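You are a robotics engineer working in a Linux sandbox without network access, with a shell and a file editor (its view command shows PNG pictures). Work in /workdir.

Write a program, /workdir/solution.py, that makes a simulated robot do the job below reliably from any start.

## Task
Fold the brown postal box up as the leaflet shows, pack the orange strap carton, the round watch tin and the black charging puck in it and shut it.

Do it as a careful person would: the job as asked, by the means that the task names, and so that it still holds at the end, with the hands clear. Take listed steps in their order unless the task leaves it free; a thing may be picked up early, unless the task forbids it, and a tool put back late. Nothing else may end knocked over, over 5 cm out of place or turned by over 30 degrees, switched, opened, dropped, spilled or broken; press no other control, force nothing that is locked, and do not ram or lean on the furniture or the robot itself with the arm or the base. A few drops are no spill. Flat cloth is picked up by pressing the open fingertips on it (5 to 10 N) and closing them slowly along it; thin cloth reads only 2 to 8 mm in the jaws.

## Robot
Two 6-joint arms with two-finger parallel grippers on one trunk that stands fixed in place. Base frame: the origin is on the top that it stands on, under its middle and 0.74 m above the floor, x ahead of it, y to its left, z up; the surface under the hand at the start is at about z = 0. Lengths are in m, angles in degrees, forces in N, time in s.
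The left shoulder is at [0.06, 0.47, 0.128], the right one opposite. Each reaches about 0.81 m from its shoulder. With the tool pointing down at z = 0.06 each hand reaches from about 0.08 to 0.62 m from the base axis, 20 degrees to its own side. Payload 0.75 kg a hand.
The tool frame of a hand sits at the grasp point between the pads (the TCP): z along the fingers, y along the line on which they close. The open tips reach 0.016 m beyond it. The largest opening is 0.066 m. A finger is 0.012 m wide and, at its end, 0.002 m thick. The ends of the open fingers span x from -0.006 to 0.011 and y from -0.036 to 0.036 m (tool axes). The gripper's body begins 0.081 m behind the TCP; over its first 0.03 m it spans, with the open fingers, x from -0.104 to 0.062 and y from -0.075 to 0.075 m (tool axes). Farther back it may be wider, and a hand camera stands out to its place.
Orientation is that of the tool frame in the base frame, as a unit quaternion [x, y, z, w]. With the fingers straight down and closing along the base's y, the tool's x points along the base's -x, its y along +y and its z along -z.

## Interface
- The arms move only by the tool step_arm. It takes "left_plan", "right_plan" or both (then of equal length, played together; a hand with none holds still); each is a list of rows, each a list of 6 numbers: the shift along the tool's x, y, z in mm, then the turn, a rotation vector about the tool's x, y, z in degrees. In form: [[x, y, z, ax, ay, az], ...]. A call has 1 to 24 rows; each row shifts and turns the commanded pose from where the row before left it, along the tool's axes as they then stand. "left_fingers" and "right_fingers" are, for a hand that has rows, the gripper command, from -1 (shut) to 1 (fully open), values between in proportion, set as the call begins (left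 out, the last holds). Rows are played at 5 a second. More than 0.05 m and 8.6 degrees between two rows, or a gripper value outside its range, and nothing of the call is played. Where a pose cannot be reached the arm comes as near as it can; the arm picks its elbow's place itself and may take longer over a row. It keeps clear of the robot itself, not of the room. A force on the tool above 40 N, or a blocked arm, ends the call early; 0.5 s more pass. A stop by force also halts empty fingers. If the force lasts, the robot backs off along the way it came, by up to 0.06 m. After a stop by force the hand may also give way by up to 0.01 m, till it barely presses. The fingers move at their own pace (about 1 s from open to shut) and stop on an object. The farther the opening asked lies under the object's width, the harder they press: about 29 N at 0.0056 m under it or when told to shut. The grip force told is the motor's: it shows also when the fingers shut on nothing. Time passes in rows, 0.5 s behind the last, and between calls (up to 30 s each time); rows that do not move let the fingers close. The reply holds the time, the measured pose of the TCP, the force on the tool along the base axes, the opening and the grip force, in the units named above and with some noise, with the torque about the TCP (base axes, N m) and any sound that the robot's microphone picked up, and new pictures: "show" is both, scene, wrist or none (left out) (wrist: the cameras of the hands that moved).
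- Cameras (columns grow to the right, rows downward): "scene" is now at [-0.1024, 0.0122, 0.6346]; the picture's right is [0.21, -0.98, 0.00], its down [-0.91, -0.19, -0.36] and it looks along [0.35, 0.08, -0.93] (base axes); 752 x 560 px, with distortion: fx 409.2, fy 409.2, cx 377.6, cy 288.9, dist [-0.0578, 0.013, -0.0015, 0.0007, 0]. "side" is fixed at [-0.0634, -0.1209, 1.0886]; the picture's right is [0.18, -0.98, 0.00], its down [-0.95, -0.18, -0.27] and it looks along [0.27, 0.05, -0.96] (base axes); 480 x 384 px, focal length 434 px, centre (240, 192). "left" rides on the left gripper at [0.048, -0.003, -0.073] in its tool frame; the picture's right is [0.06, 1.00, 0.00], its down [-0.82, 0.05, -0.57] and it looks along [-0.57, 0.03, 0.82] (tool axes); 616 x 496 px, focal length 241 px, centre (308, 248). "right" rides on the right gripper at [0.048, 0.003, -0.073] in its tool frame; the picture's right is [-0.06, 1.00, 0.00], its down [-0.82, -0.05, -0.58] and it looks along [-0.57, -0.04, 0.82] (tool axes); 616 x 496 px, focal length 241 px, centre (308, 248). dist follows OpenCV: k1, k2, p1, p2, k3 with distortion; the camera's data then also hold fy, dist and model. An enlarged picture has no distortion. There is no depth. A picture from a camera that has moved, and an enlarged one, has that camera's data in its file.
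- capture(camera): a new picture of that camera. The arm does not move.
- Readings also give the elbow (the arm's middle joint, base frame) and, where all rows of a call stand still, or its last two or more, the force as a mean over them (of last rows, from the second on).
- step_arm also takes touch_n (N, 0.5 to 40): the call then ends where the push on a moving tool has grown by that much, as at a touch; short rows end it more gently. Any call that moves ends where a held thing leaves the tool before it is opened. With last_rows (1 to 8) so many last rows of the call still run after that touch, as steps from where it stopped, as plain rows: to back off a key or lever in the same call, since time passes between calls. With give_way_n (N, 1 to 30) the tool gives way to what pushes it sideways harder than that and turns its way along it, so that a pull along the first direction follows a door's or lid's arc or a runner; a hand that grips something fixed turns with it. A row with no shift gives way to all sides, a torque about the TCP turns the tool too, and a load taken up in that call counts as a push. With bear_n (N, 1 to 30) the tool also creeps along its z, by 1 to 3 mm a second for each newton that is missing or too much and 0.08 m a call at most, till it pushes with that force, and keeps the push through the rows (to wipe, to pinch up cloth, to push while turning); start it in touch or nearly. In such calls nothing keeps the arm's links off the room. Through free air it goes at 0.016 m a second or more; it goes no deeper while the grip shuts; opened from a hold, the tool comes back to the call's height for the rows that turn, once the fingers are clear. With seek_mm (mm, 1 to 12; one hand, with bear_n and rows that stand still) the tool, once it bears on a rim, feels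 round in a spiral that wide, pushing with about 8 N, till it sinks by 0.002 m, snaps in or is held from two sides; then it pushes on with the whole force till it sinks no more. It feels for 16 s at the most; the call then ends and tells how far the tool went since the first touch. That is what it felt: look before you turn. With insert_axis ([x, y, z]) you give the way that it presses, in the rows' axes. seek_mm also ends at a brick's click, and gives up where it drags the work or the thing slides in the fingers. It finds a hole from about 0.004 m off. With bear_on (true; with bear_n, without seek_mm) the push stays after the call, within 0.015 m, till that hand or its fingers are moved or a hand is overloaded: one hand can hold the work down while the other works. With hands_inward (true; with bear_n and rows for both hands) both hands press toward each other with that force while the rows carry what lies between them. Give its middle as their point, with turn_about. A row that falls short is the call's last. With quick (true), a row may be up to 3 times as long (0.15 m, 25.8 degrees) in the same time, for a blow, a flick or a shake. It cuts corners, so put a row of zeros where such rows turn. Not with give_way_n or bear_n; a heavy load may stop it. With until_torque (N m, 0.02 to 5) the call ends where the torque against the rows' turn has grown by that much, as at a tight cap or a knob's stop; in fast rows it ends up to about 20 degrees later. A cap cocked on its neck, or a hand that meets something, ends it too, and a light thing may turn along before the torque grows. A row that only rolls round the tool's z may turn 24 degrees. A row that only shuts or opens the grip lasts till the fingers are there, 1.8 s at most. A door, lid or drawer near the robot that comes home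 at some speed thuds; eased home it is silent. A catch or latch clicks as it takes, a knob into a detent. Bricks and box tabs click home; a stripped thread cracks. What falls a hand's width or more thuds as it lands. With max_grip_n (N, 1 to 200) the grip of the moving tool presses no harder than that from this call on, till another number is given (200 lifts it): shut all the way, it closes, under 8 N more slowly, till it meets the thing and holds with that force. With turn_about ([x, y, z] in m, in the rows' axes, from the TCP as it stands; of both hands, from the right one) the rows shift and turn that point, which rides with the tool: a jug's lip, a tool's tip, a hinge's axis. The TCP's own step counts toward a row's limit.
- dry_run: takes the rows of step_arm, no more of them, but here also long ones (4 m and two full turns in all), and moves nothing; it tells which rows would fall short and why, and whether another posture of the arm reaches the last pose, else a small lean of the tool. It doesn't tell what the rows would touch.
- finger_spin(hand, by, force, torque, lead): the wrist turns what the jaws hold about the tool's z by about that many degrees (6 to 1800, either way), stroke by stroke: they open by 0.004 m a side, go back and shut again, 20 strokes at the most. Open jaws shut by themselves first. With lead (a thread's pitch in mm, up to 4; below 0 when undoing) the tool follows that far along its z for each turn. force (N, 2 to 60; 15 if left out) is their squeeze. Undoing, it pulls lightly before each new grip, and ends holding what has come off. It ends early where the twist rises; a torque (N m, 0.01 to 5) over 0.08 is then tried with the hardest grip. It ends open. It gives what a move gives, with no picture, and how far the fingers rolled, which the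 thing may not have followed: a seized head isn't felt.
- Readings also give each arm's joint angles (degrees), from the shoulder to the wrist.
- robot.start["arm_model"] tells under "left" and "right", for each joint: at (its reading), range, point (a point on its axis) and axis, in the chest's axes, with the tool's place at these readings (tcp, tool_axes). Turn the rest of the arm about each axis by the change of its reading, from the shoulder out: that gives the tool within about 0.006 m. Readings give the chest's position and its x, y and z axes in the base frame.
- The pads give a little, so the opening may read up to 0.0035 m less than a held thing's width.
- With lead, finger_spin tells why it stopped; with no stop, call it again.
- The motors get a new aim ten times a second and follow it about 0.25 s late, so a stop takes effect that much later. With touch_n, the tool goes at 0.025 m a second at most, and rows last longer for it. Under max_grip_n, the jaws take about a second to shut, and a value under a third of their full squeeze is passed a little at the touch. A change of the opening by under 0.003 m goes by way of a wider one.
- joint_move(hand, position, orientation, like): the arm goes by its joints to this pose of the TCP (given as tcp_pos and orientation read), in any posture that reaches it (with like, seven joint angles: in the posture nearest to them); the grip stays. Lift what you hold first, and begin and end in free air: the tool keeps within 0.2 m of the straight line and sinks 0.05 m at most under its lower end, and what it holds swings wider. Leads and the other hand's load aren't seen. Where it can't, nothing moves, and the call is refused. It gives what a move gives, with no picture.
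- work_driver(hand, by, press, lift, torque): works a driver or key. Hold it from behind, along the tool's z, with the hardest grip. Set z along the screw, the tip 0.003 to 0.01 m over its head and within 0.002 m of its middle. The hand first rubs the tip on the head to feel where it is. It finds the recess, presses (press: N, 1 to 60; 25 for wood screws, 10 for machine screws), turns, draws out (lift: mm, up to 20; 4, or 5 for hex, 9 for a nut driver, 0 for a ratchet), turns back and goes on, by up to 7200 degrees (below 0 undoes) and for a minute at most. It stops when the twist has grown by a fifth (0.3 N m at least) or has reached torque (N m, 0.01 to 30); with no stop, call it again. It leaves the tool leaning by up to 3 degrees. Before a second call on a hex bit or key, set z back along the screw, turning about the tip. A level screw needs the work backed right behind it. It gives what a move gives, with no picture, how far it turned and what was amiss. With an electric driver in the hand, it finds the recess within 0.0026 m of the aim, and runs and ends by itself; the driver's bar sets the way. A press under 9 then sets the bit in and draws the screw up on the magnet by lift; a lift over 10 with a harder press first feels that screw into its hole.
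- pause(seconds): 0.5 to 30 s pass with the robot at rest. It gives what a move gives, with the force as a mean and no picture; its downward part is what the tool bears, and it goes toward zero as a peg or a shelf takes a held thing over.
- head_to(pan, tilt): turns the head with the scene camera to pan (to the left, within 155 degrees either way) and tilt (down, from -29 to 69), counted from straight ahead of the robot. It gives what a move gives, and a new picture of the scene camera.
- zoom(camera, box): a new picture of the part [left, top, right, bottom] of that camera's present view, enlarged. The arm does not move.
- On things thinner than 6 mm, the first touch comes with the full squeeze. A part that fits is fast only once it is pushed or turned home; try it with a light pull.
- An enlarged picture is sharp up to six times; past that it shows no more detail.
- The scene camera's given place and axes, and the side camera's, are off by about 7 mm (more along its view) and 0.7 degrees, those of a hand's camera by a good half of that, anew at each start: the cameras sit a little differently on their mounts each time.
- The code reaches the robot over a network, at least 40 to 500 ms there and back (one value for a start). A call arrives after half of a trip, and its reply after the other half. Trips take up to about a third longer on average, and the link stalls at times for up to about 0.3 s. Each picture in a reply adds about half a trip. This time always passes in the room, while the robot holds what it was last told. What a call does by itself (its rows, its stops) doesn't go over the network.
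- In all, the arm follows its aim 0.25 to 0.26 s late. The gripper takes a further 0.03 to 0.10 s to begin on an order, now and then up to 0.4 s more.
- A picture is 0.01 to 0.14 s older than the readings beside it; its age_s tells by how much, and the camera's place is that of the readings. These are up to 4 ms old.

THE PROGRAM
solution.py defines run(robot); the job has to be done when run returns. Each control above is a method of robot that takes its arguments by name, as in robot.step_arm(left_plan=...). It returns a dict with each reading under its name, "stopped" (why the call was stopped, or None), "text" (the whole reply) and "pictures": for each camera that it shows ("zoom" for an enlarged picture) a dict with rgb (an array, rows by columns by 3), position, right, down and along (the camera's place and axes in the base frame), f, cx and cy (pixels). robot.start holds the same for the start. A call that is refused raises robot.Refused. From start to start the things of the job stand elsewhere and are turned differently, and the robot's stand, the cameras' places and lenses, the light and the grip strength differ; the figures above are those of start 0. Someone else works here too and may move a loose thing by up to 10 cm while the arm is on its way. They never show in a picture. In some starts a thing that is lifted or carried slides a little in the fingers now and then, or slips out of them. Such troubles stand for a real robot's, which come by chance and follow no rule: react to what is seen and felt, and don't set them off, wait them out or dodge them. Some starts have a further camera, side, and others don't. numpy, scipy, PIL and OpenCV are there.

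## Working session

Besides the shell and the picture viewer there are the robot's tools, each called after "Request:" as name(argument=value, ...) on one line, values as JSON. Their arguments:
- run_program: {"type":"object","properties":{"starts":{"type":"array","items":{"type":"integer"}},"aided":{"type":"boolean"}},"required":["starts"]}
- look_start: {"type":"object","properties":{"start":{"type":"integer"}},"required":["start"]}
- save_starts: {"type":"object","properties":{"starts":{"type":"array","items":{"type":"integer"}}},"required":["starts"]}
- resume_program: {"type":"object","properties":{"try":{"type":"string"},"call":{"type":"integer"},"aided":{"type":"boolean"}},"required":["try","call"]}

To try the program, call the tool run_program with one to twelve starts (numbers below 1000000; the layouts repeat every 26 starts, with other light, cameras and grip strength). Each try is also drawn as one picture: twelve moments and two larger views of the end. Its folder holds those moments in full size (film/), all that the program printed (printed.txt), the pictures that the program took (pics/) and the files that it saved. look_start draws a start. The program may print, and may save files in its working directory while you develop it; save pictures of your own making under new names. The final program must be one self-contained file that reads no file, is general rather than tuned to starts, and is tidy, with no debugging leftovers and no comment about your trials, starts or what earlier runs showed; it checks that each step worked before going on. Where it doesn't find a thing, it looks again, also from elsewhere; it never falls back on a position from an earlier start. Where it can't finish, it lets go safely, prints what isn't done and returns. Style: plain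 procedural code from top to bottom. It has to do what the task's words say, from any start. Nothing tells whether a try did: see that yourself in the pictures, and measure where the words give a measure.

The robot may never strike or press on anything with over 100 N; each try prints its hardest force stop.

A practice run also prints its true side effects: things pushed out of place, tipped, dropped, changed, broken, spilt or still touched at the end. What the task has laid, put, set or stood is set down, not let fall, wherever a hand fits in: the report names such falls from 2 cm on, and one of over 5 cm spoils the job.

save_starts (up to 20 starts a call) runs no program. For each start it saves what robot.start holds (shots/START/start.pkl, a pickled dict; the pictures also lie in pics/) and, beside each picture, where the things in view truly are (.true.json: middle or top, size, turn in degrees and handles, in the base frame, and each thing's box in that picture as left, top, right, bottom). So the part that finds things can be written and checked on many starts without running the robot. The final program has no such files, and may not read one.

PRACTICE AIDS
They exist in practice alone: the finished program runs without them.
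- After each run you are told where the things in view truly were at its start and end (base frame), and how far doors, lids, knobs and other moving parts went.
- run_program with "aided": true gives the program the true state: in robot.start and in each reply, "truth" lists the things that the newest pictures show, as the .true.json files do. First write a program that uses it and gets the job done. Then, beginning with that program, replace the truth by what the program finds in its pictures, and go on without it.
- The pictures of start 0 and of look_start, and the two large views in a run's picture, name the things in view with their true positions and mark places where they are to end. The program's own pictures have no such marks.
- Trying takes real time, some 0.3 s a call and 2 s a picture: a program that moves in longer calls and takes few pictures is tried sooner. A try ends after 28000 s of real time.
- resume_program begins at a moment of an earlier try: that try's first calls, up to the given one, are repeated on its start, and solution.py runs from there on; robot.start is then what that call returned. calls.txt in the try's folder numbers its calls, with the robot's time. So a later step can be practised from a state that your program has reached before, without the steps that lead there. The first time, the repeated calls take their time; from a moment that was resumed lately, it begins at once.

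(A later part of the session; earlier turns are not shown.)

View /workdir/v/m0.jpg

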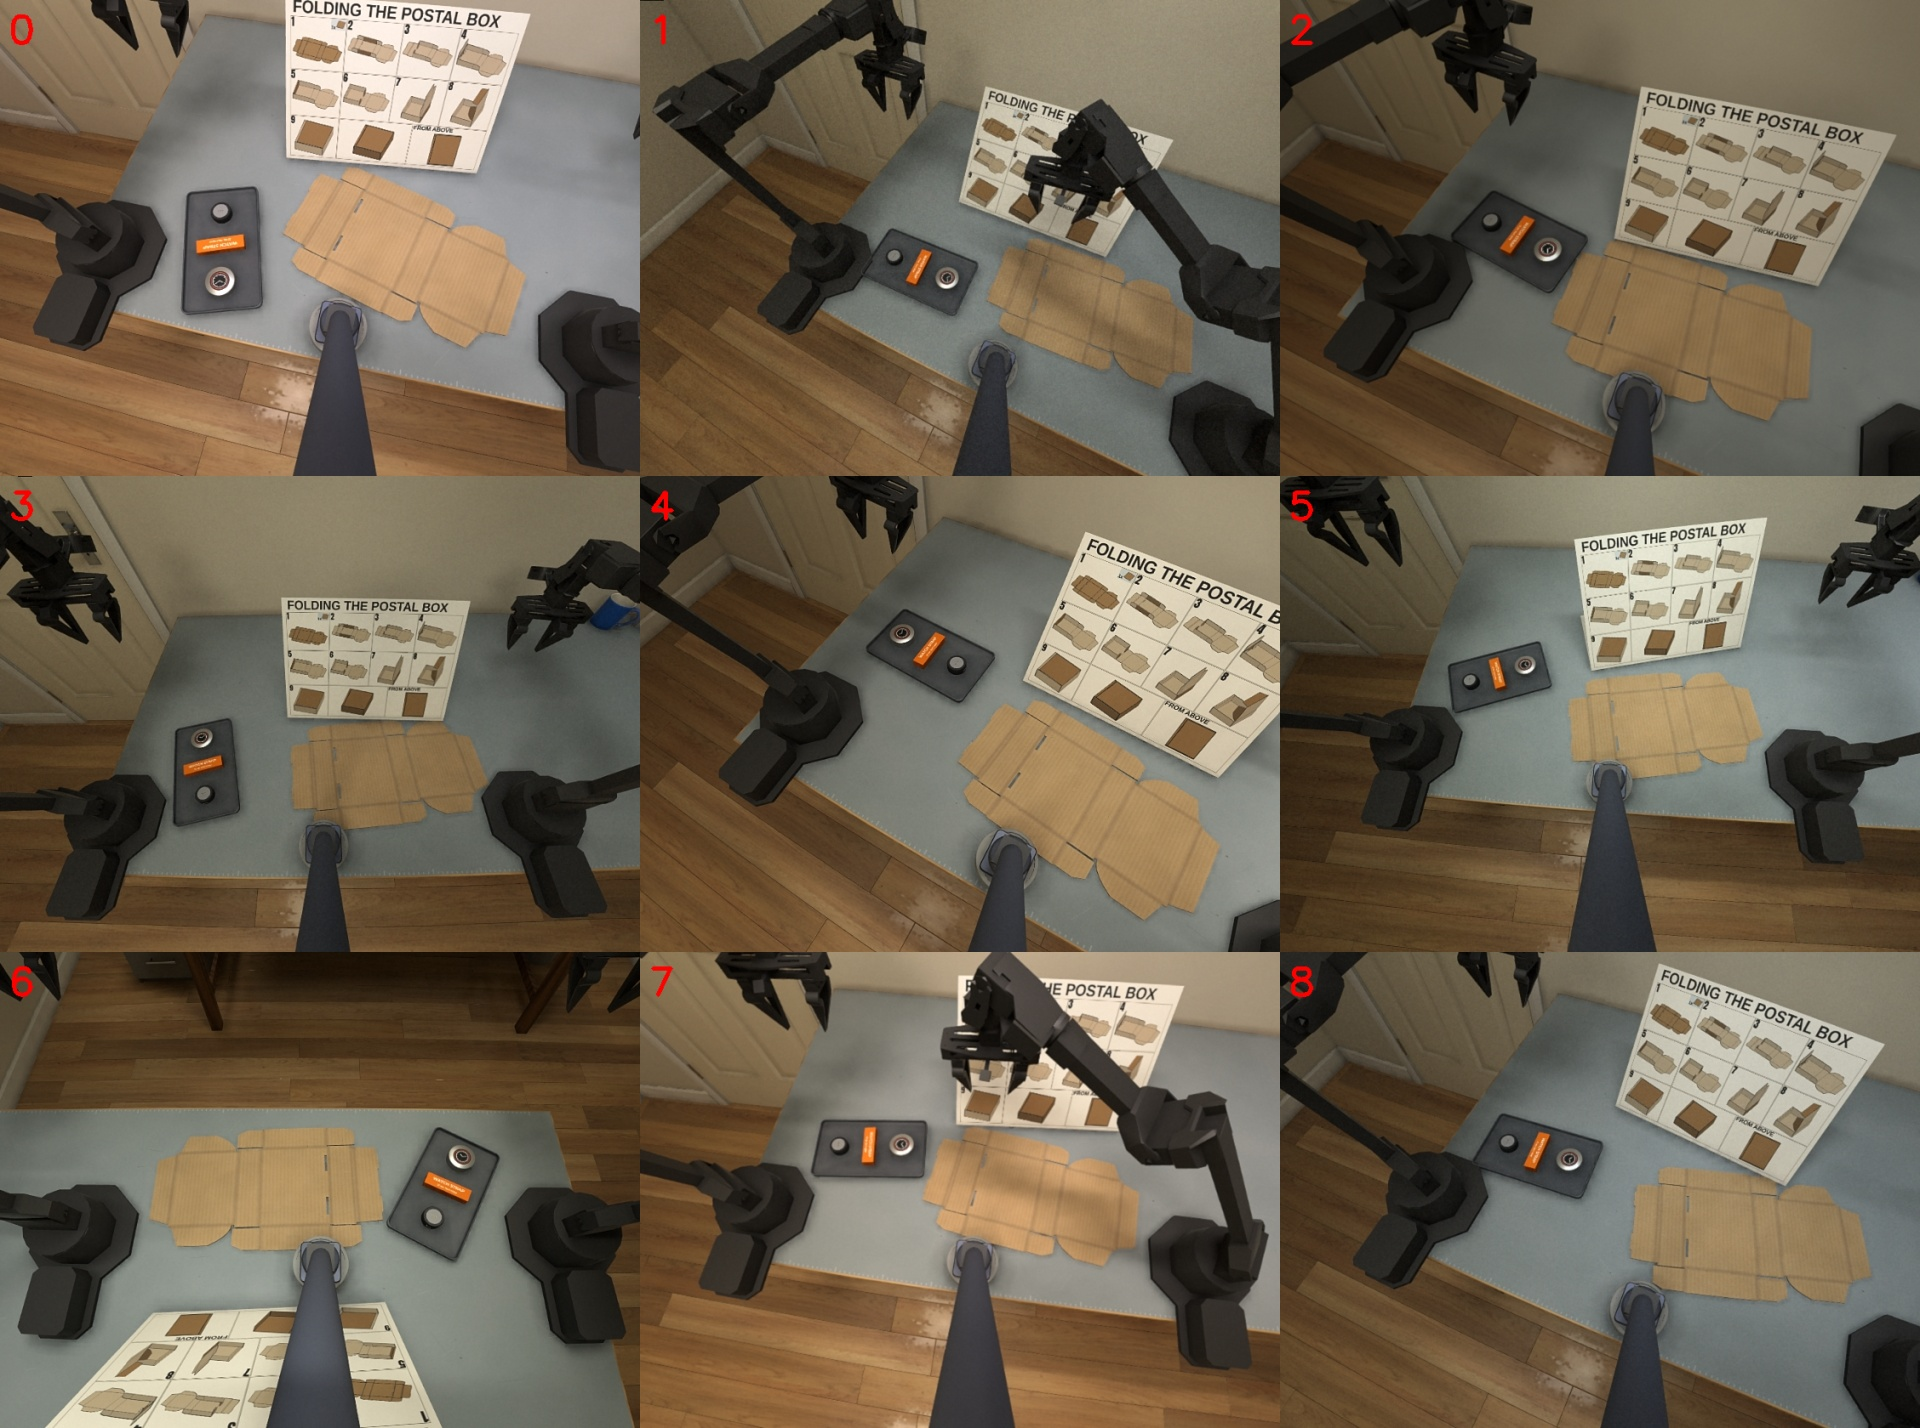

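```bash
cd /workdir; cat > solution.py <<'EOF'
import numpy as np
from PIL import Image
def run(robot):
    r=robot.head_to(pan=0,tilt=42)
    Image.fromarray(r['pictures']['scene']['rgb']).save('a.png')
    print(r['text'])
    p=r['pictures']['scene']
    def proj(P):
        d=np.array(P)-p['position']
        return p['cx']+p['f']*d@p['right']/(d@p['along']), p['cy']+p['f']*d@p['down']/(d@p['along'])
    u,v=proj([0.45,-0.016,0.133])
    z=robot.zoom(camera='scene',box=[int(u-150),int(v-120),int(u+150),int(v+120)])
    print(z['text'], {k:(x if k!='rgb' else x.shape) for k,x in z['pictures']['zoom'].items()})
    for du in (-90,0,90):
        for dv in (-45,45):
            z=robot.zoom(camera='scene',box=[int(u+du-65),int(v+dv-55),int(u+du+65),int(v+dv+55)])
    r=robot.head_to(pan=-10,tilt=68)
    z=robot.zoom(camera='scene',box=[200,150,560,420])
    print(dir(robot))
EOF
```

```text
(no output)
```

Request:
run_program(starts=[0])

```text
start 0: the program ran to its end; ended at 4 s after 10 calls; force stops 0; side effects: none; picture: runs/003_start0/film.png
truly, at the start (base frame, m): brown postal box middle [0.195, -0.045, 0.002], turned 164.0 degrees; orange strap carton middle [0.11, 0.253, 0.013], turned 111.0 degrees; brown postal box inside top [0.195, -0.047, 0.003], turned 164.0 degrees; round watch tin middle [0.038, 0.229, 0.014], turned 108.0 degrees; black charging puck middle [0.179, 0.275, 0.013], turned 108.0 degrees; brown postal box left lid wing middle [0.239, -0.254, 0.002], turned to 0.0 degrees (shut 90.0, open 0.0); goods tray middle [0.11, 0.253, 0.006], turned 108.0 degrees; brown postal box lid flap middle [0.12, -0.307, 0.002], turned to 0.0 degrees (shut 90.0, open 0.0); brown postal box left back ear middle [0.275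, -0.167, 0.002], turned to 0.0 degrees (shut 90.0, open 0.0); brown postal box inner wall middle [0.236, 0.099, 0.002], turned to 0.0 degrees (shut 90.0, open 0.0); brown postal box lid middle [0.144, -0.224, 0.002], turned to 0.0 degrees (shut 90.0, open 0.0); brown postal box wall top middle [0.229, 0.073, 0.002], turned to -0.0 degrees (shut 90.0, open 0.0); brown postal box front wall middle [0.221, 0.047, 0.002], turned to -0.0 degrees (shut 90.0, open 0.0); brown postal box left front ear middle [0.328, 0.018, 0.002], turned to -0.0 degrees (shut 90.0, open 0.0); brown postal box right front ear middle [0.116, 0.079, 0.002], turned to -0.0 degrees (shut 90.0, open 0.0); postal box leaflet middle [0.464, -0.016, 0.133], turned -83.0 degrees
truly, at the end (base frame, m): brown postal box middle [0.195, -0.045, 0.002], turned 164.0 degrees; orange strap carton middle [0.11, 0.253, 0.013], turned 111.0 degrees; brown postal box inside top [0.195, -0.047, 0.003], turned 164.0 degrees; round watch tin middle [0.038, 0.229, 0.014], turned 108.0 degrees; black charging puck middle [0.179, 0.275, 0.013], turned 108.0 degrees; brown postal box left lid wing middle [0.239, -0.254, 0.002], turned to 0.0 degrees (shut 90.0, open 0.0); goods tray middle [0.11, 0.253, 0.006], turned 108.0 degrees; brown postal box lid flap middle [0.12, -0.307, 0.002], turned to 0.0 degrees (shut 90.0, open 0.0); brown postal box left back ear middle [0.275, -0.167, 0.002], turned to 0.0 degrees (shut 90.0, open 0.0); brown postal box inner wall middle [0.236, 0.099, 0.002], turned to 0.0 degrees (shut 90.0, open 0.0); brown postal box lid middle [0.144, -0.224, 0.002], turned to 0.0 degrees (shut 90.0, open 0.0); brown postal box wall top middle [0.229, 0.073, 0.002], turned to -0.0 degrees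 (shut 90.0, open 0.0); brown postal box front wall middle [0.221, 0.047, 0.002], turned to -0.0 degrees (shut 90.0, open 0.0); brown postal box left front ear middle [0.328, 0.018, 0.002], turned to -0.0 degrees (shut 90.0, open 0.0); brown postal box right front ear middle [0.116, 0.079, 0.002], turned to -0.0 degrees (shut 90.0, open 0.0); postal box leaflet middle [0.464, -0.016, 0.133], turned -83.0 degrees
truly, parts that move: brown postal box left lid wing turns from 90 (shut) to 0 (open) degrees: 0 at the start, 0 to 0 on the way, 0 at the end; brown postal box lid flap turns from 90 (shut) to 0 (open) degrees: 0 at the start, 0 to 0 on the way, 0 at the end; brown postal box left back ear turns from 90 (shut) to 0 (open) degrees: 0 at the start, 0 to 0 on the way, 0 at the end; brown postal box inner wall turns from 90 (shut) to 0 (open) degrees: 0 at the start, 0 to 0 on the way, 0 at the end; brown postal box lid turns from 90 (shut) to 0 (open) degrees: 0 at the start, 0 to 0 on the way, 0 at the end; brown postal box wall top turns from 90 (shut) to 0 (open) degrees: -0 at the start, -0 to -0 on the way, -0 at the end; brown postal box front wall turns from 90 (shut) to 0 (open) degrees: -0 at the start, -0 to -0 on the way, -0 at the end; brown postal box left front ear turns from 90 (shut) to 0 (open) degrees: -0 at the start, -0 to -0 on the way, -0 at the end
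time: 1.4
left_tcp_pos: [0.3157, 0.3536, 0.2832]
left_orientation: [0.001, 1.0, 0.005, -0.007]
left_wrist_force: [2.2, -0.6, 1.3]
left_torque: [-0.02, 0.09, -0.06]
left_width: 0.0659
left_finger_force: 0.1
left_joint angles: [24.6, -13.4, 0.0, 94.0, -0.2, 100.4, 24.4]
left_elbow: [0.0489, 0.4751, 0.434]
right_tcp_pos: [0.3949, -0.4697, 0.2022]
right_orientation: [0.001, 1.0, -0.001, -0.01]
right_wrist_force: [-2.7, -0.2, -2.0]
right_torque: [-0.08, -0.11, 0.0]
right_width: 0.0659
right_finger_force: 0.1
right_joint angles: [0.1, -3.7, 0.0, 99.2, -0.1, 85.5, 0.2]
right_elbow: [0.0998, -0.4701, 0.4311]
chest position: [0.0001, -0.0002, 0.1282]
chest axes: [[1.0, 0.0, 0.0], [0.0, 1.0, 0.0], [0.0, 0.0, 1.0]]
head pan, tilt: [-0.1, 42.0]
2.30 times; it has an f, cx and cy of its own {'position': array([-7.03e-02, -1.00e-04,  6.70e-01]), 'right': array([-0.0012, -1.    ,  0.    ]), 'down': array([-0.6685,  0.0008, -0.7437]), 'along': array([ 0.7437, -0.0009, -0.6685]), 'f': 942.9, 'cx': 356.3, 'cy': 213.5, 'age_s': 0.08, 'rgb': (561, 752, 3)}
['Refused', '__class__', '__delattr__', '__dict__', '__dir__', '__doc__', '__eq__', '__firstlineno__', '__format__', '__ge__', '__getattr__', '__getattribute__', '__getstate__', '__gt__', '__hash__', '__init__', '__init_subclass__', '__le__', '__lt__', '__module__', '__ne__', '__new__', '__reduce__', '__reduce_ex__', '__repr__', '__setattr__', '__sizeof__', '__static_attributes__', '__str__', '__subclasshook__', '__weakref__', '_answer', '_n', 'start']
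```

```bash
cd /workdir; ls -R runs/003_start0; cat runs/003_start0/calls.txt; ls pics
```

```text
runs/003_start0:
a.png
calls.txt
film
film.png
pics
printed.txt
solution.py

runs/003_start0/film:
00_0s.png
01_0s.png
02_1s.png
03_1s.png
04_1s.png
05_1s.png
06_4s.png
07_4s.png
08_4s.png
09_4s.png
10_4s.png
11_4s.png

runs/003_start0/pics:
000_left.json
000_left.png
000_right.json
000_right.png
000_scene.json
000_scene.png
000_side.json
000_side.png
001_scene.json
001_scene.png
002_zoom.json
002_zoom.png
003_zoom.json
003_zoom.png
004_zoom.json
004_zoom.png
005_zoom.json
005_zoom.png
006_zoom.json
006_zoom.png
007_zoom.json
007_zoom.png
008_zoom.json
008_zoom.png
009_scene.json
009_scene.png
010_zoom.json
010_zoom.png
1 1.4 s head_to
2 1.8 s zoom
3 1.9 s zoom
4 2.1 s zoom
5 2.2 s zoom
6 2.3 s zoom
7 2.5 s zoom
8 2.6 s zoom
9 4.0 s head_to
10 4.2 s zoom
```

View /workdir/v/m9.jpg

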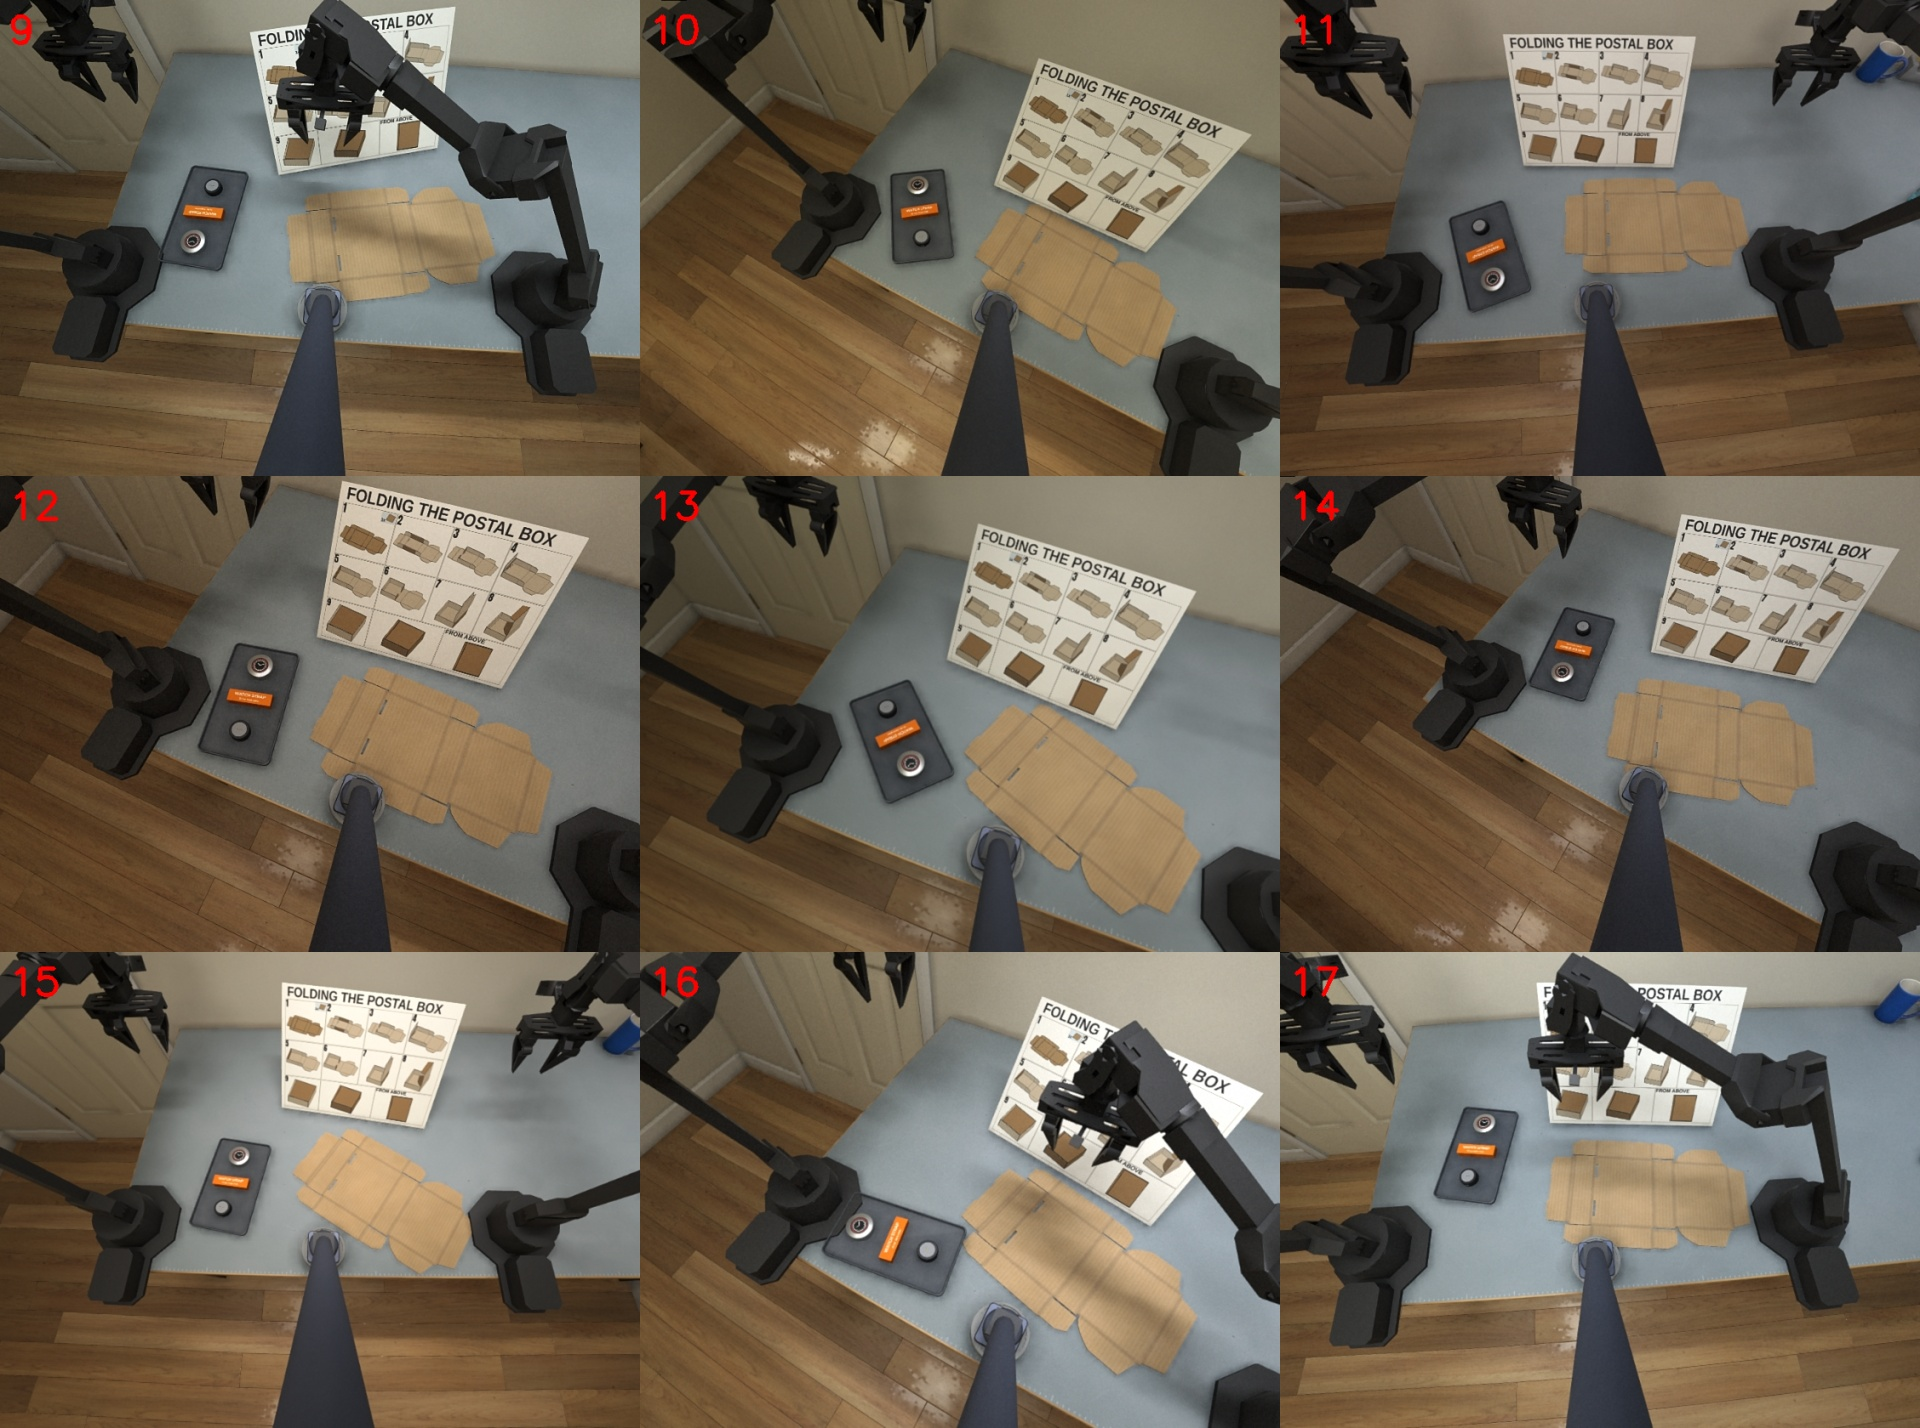

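View /workdir/v/m18.jpg

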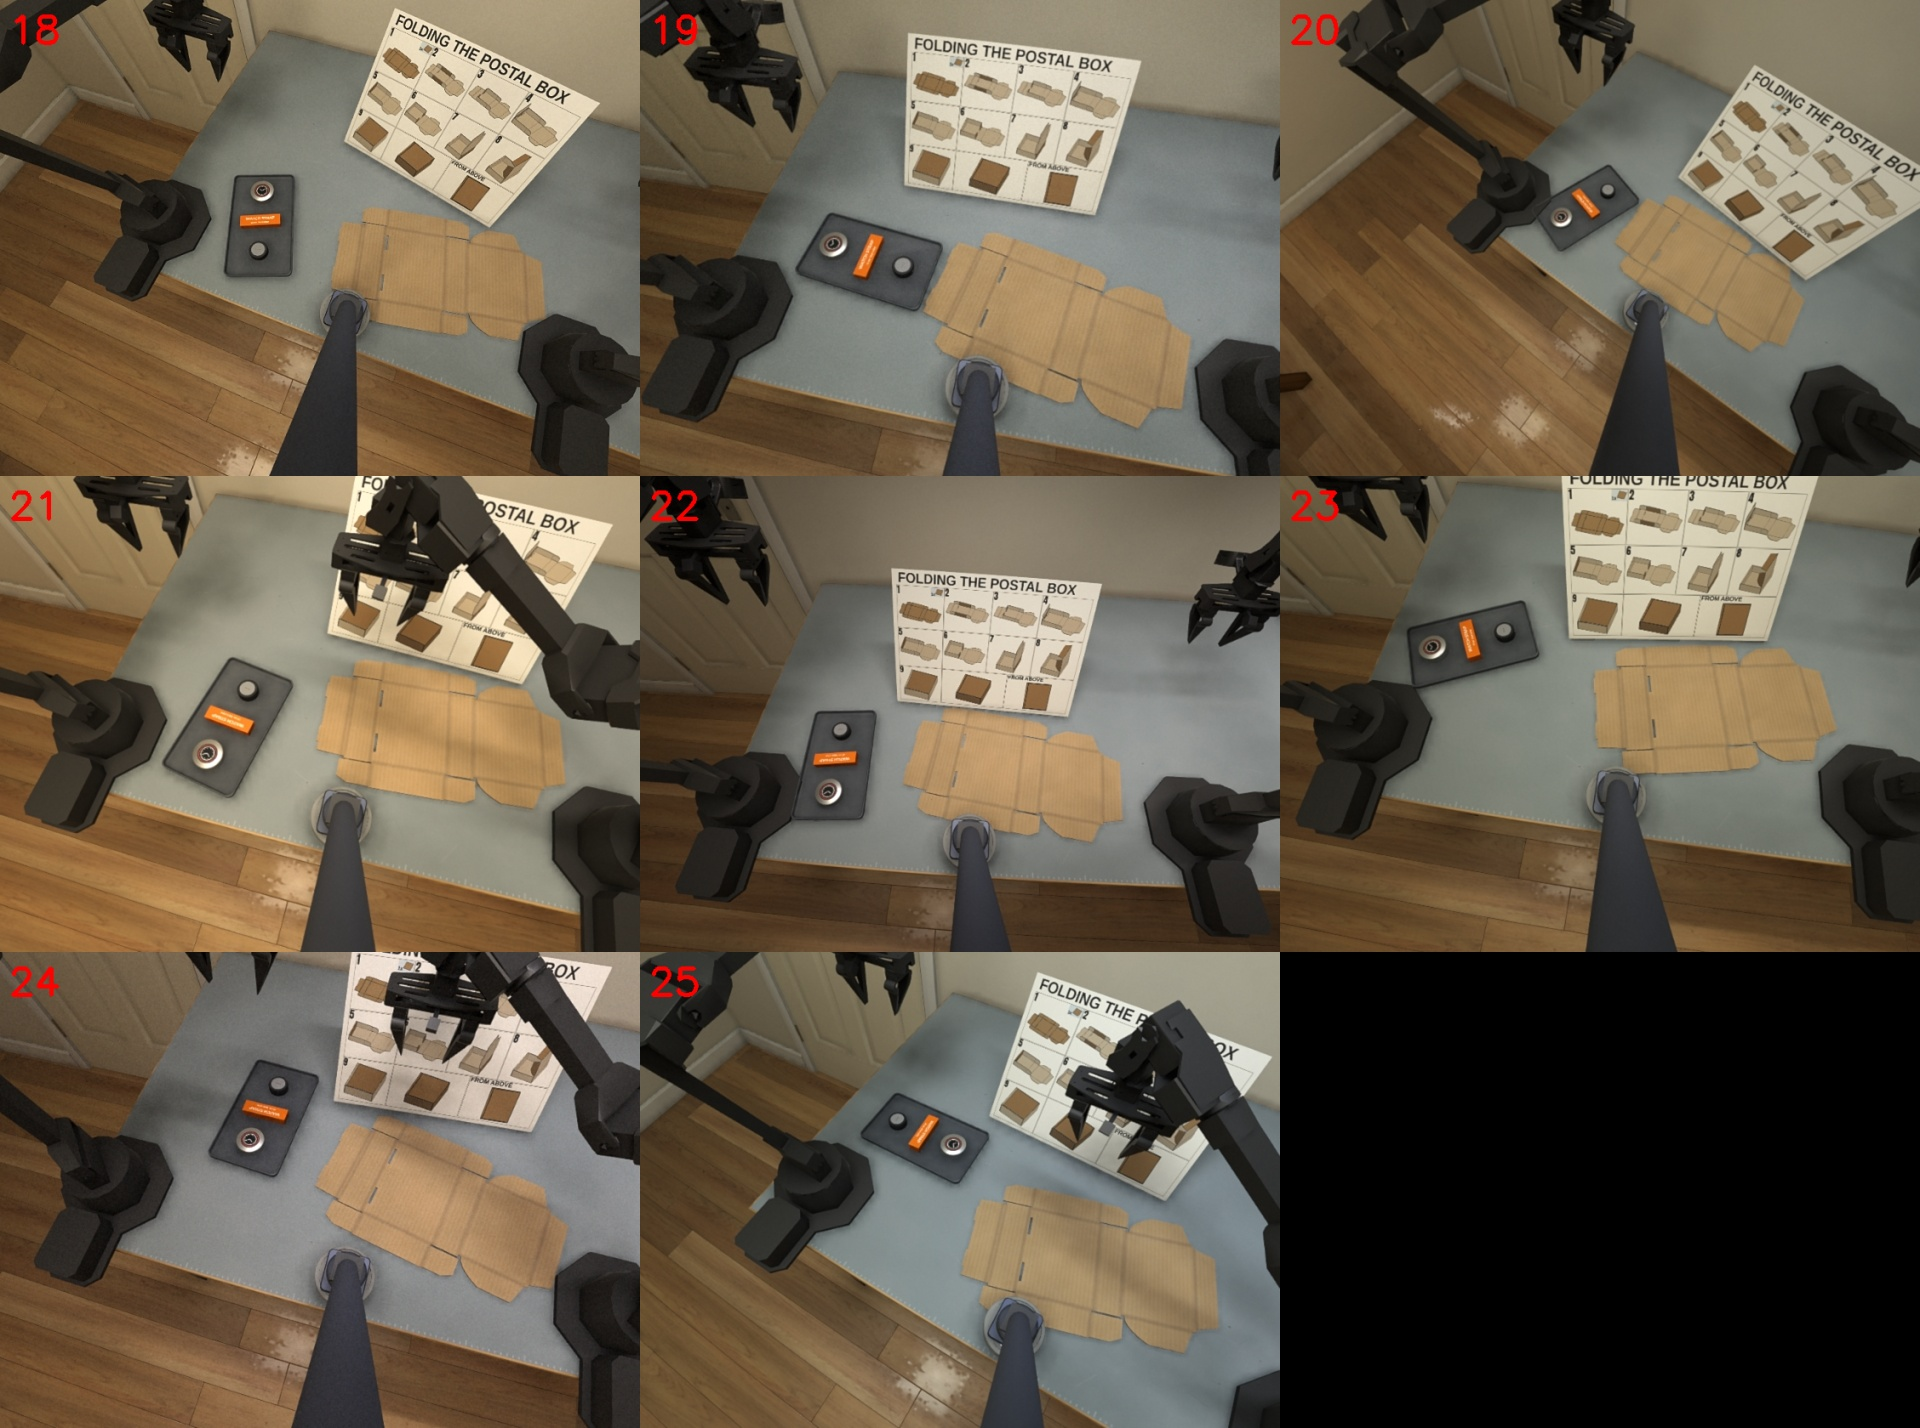

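```bash
cd /workdir; python3 -c "
import cv2,numpy as np
a=[cv2.imread(f'runs/003_start0/pics/00{i}_zoom.png') for i in range(3,9)]
print([x.shape for x in a])
cv2.imwrite('v/leaf1.jpg',np.hstack([a[0],a[2],a[4]]))
cv2.imwrite('v/leaf2.jpg',np.hstack([a[1],a[3],a[5]]))
"
```

```text
[(561, 752, 3), (561, 752, 3), (561, 752, 3), (561, 752, 3), (561, 752, 3), (561, 752, 3)]
```

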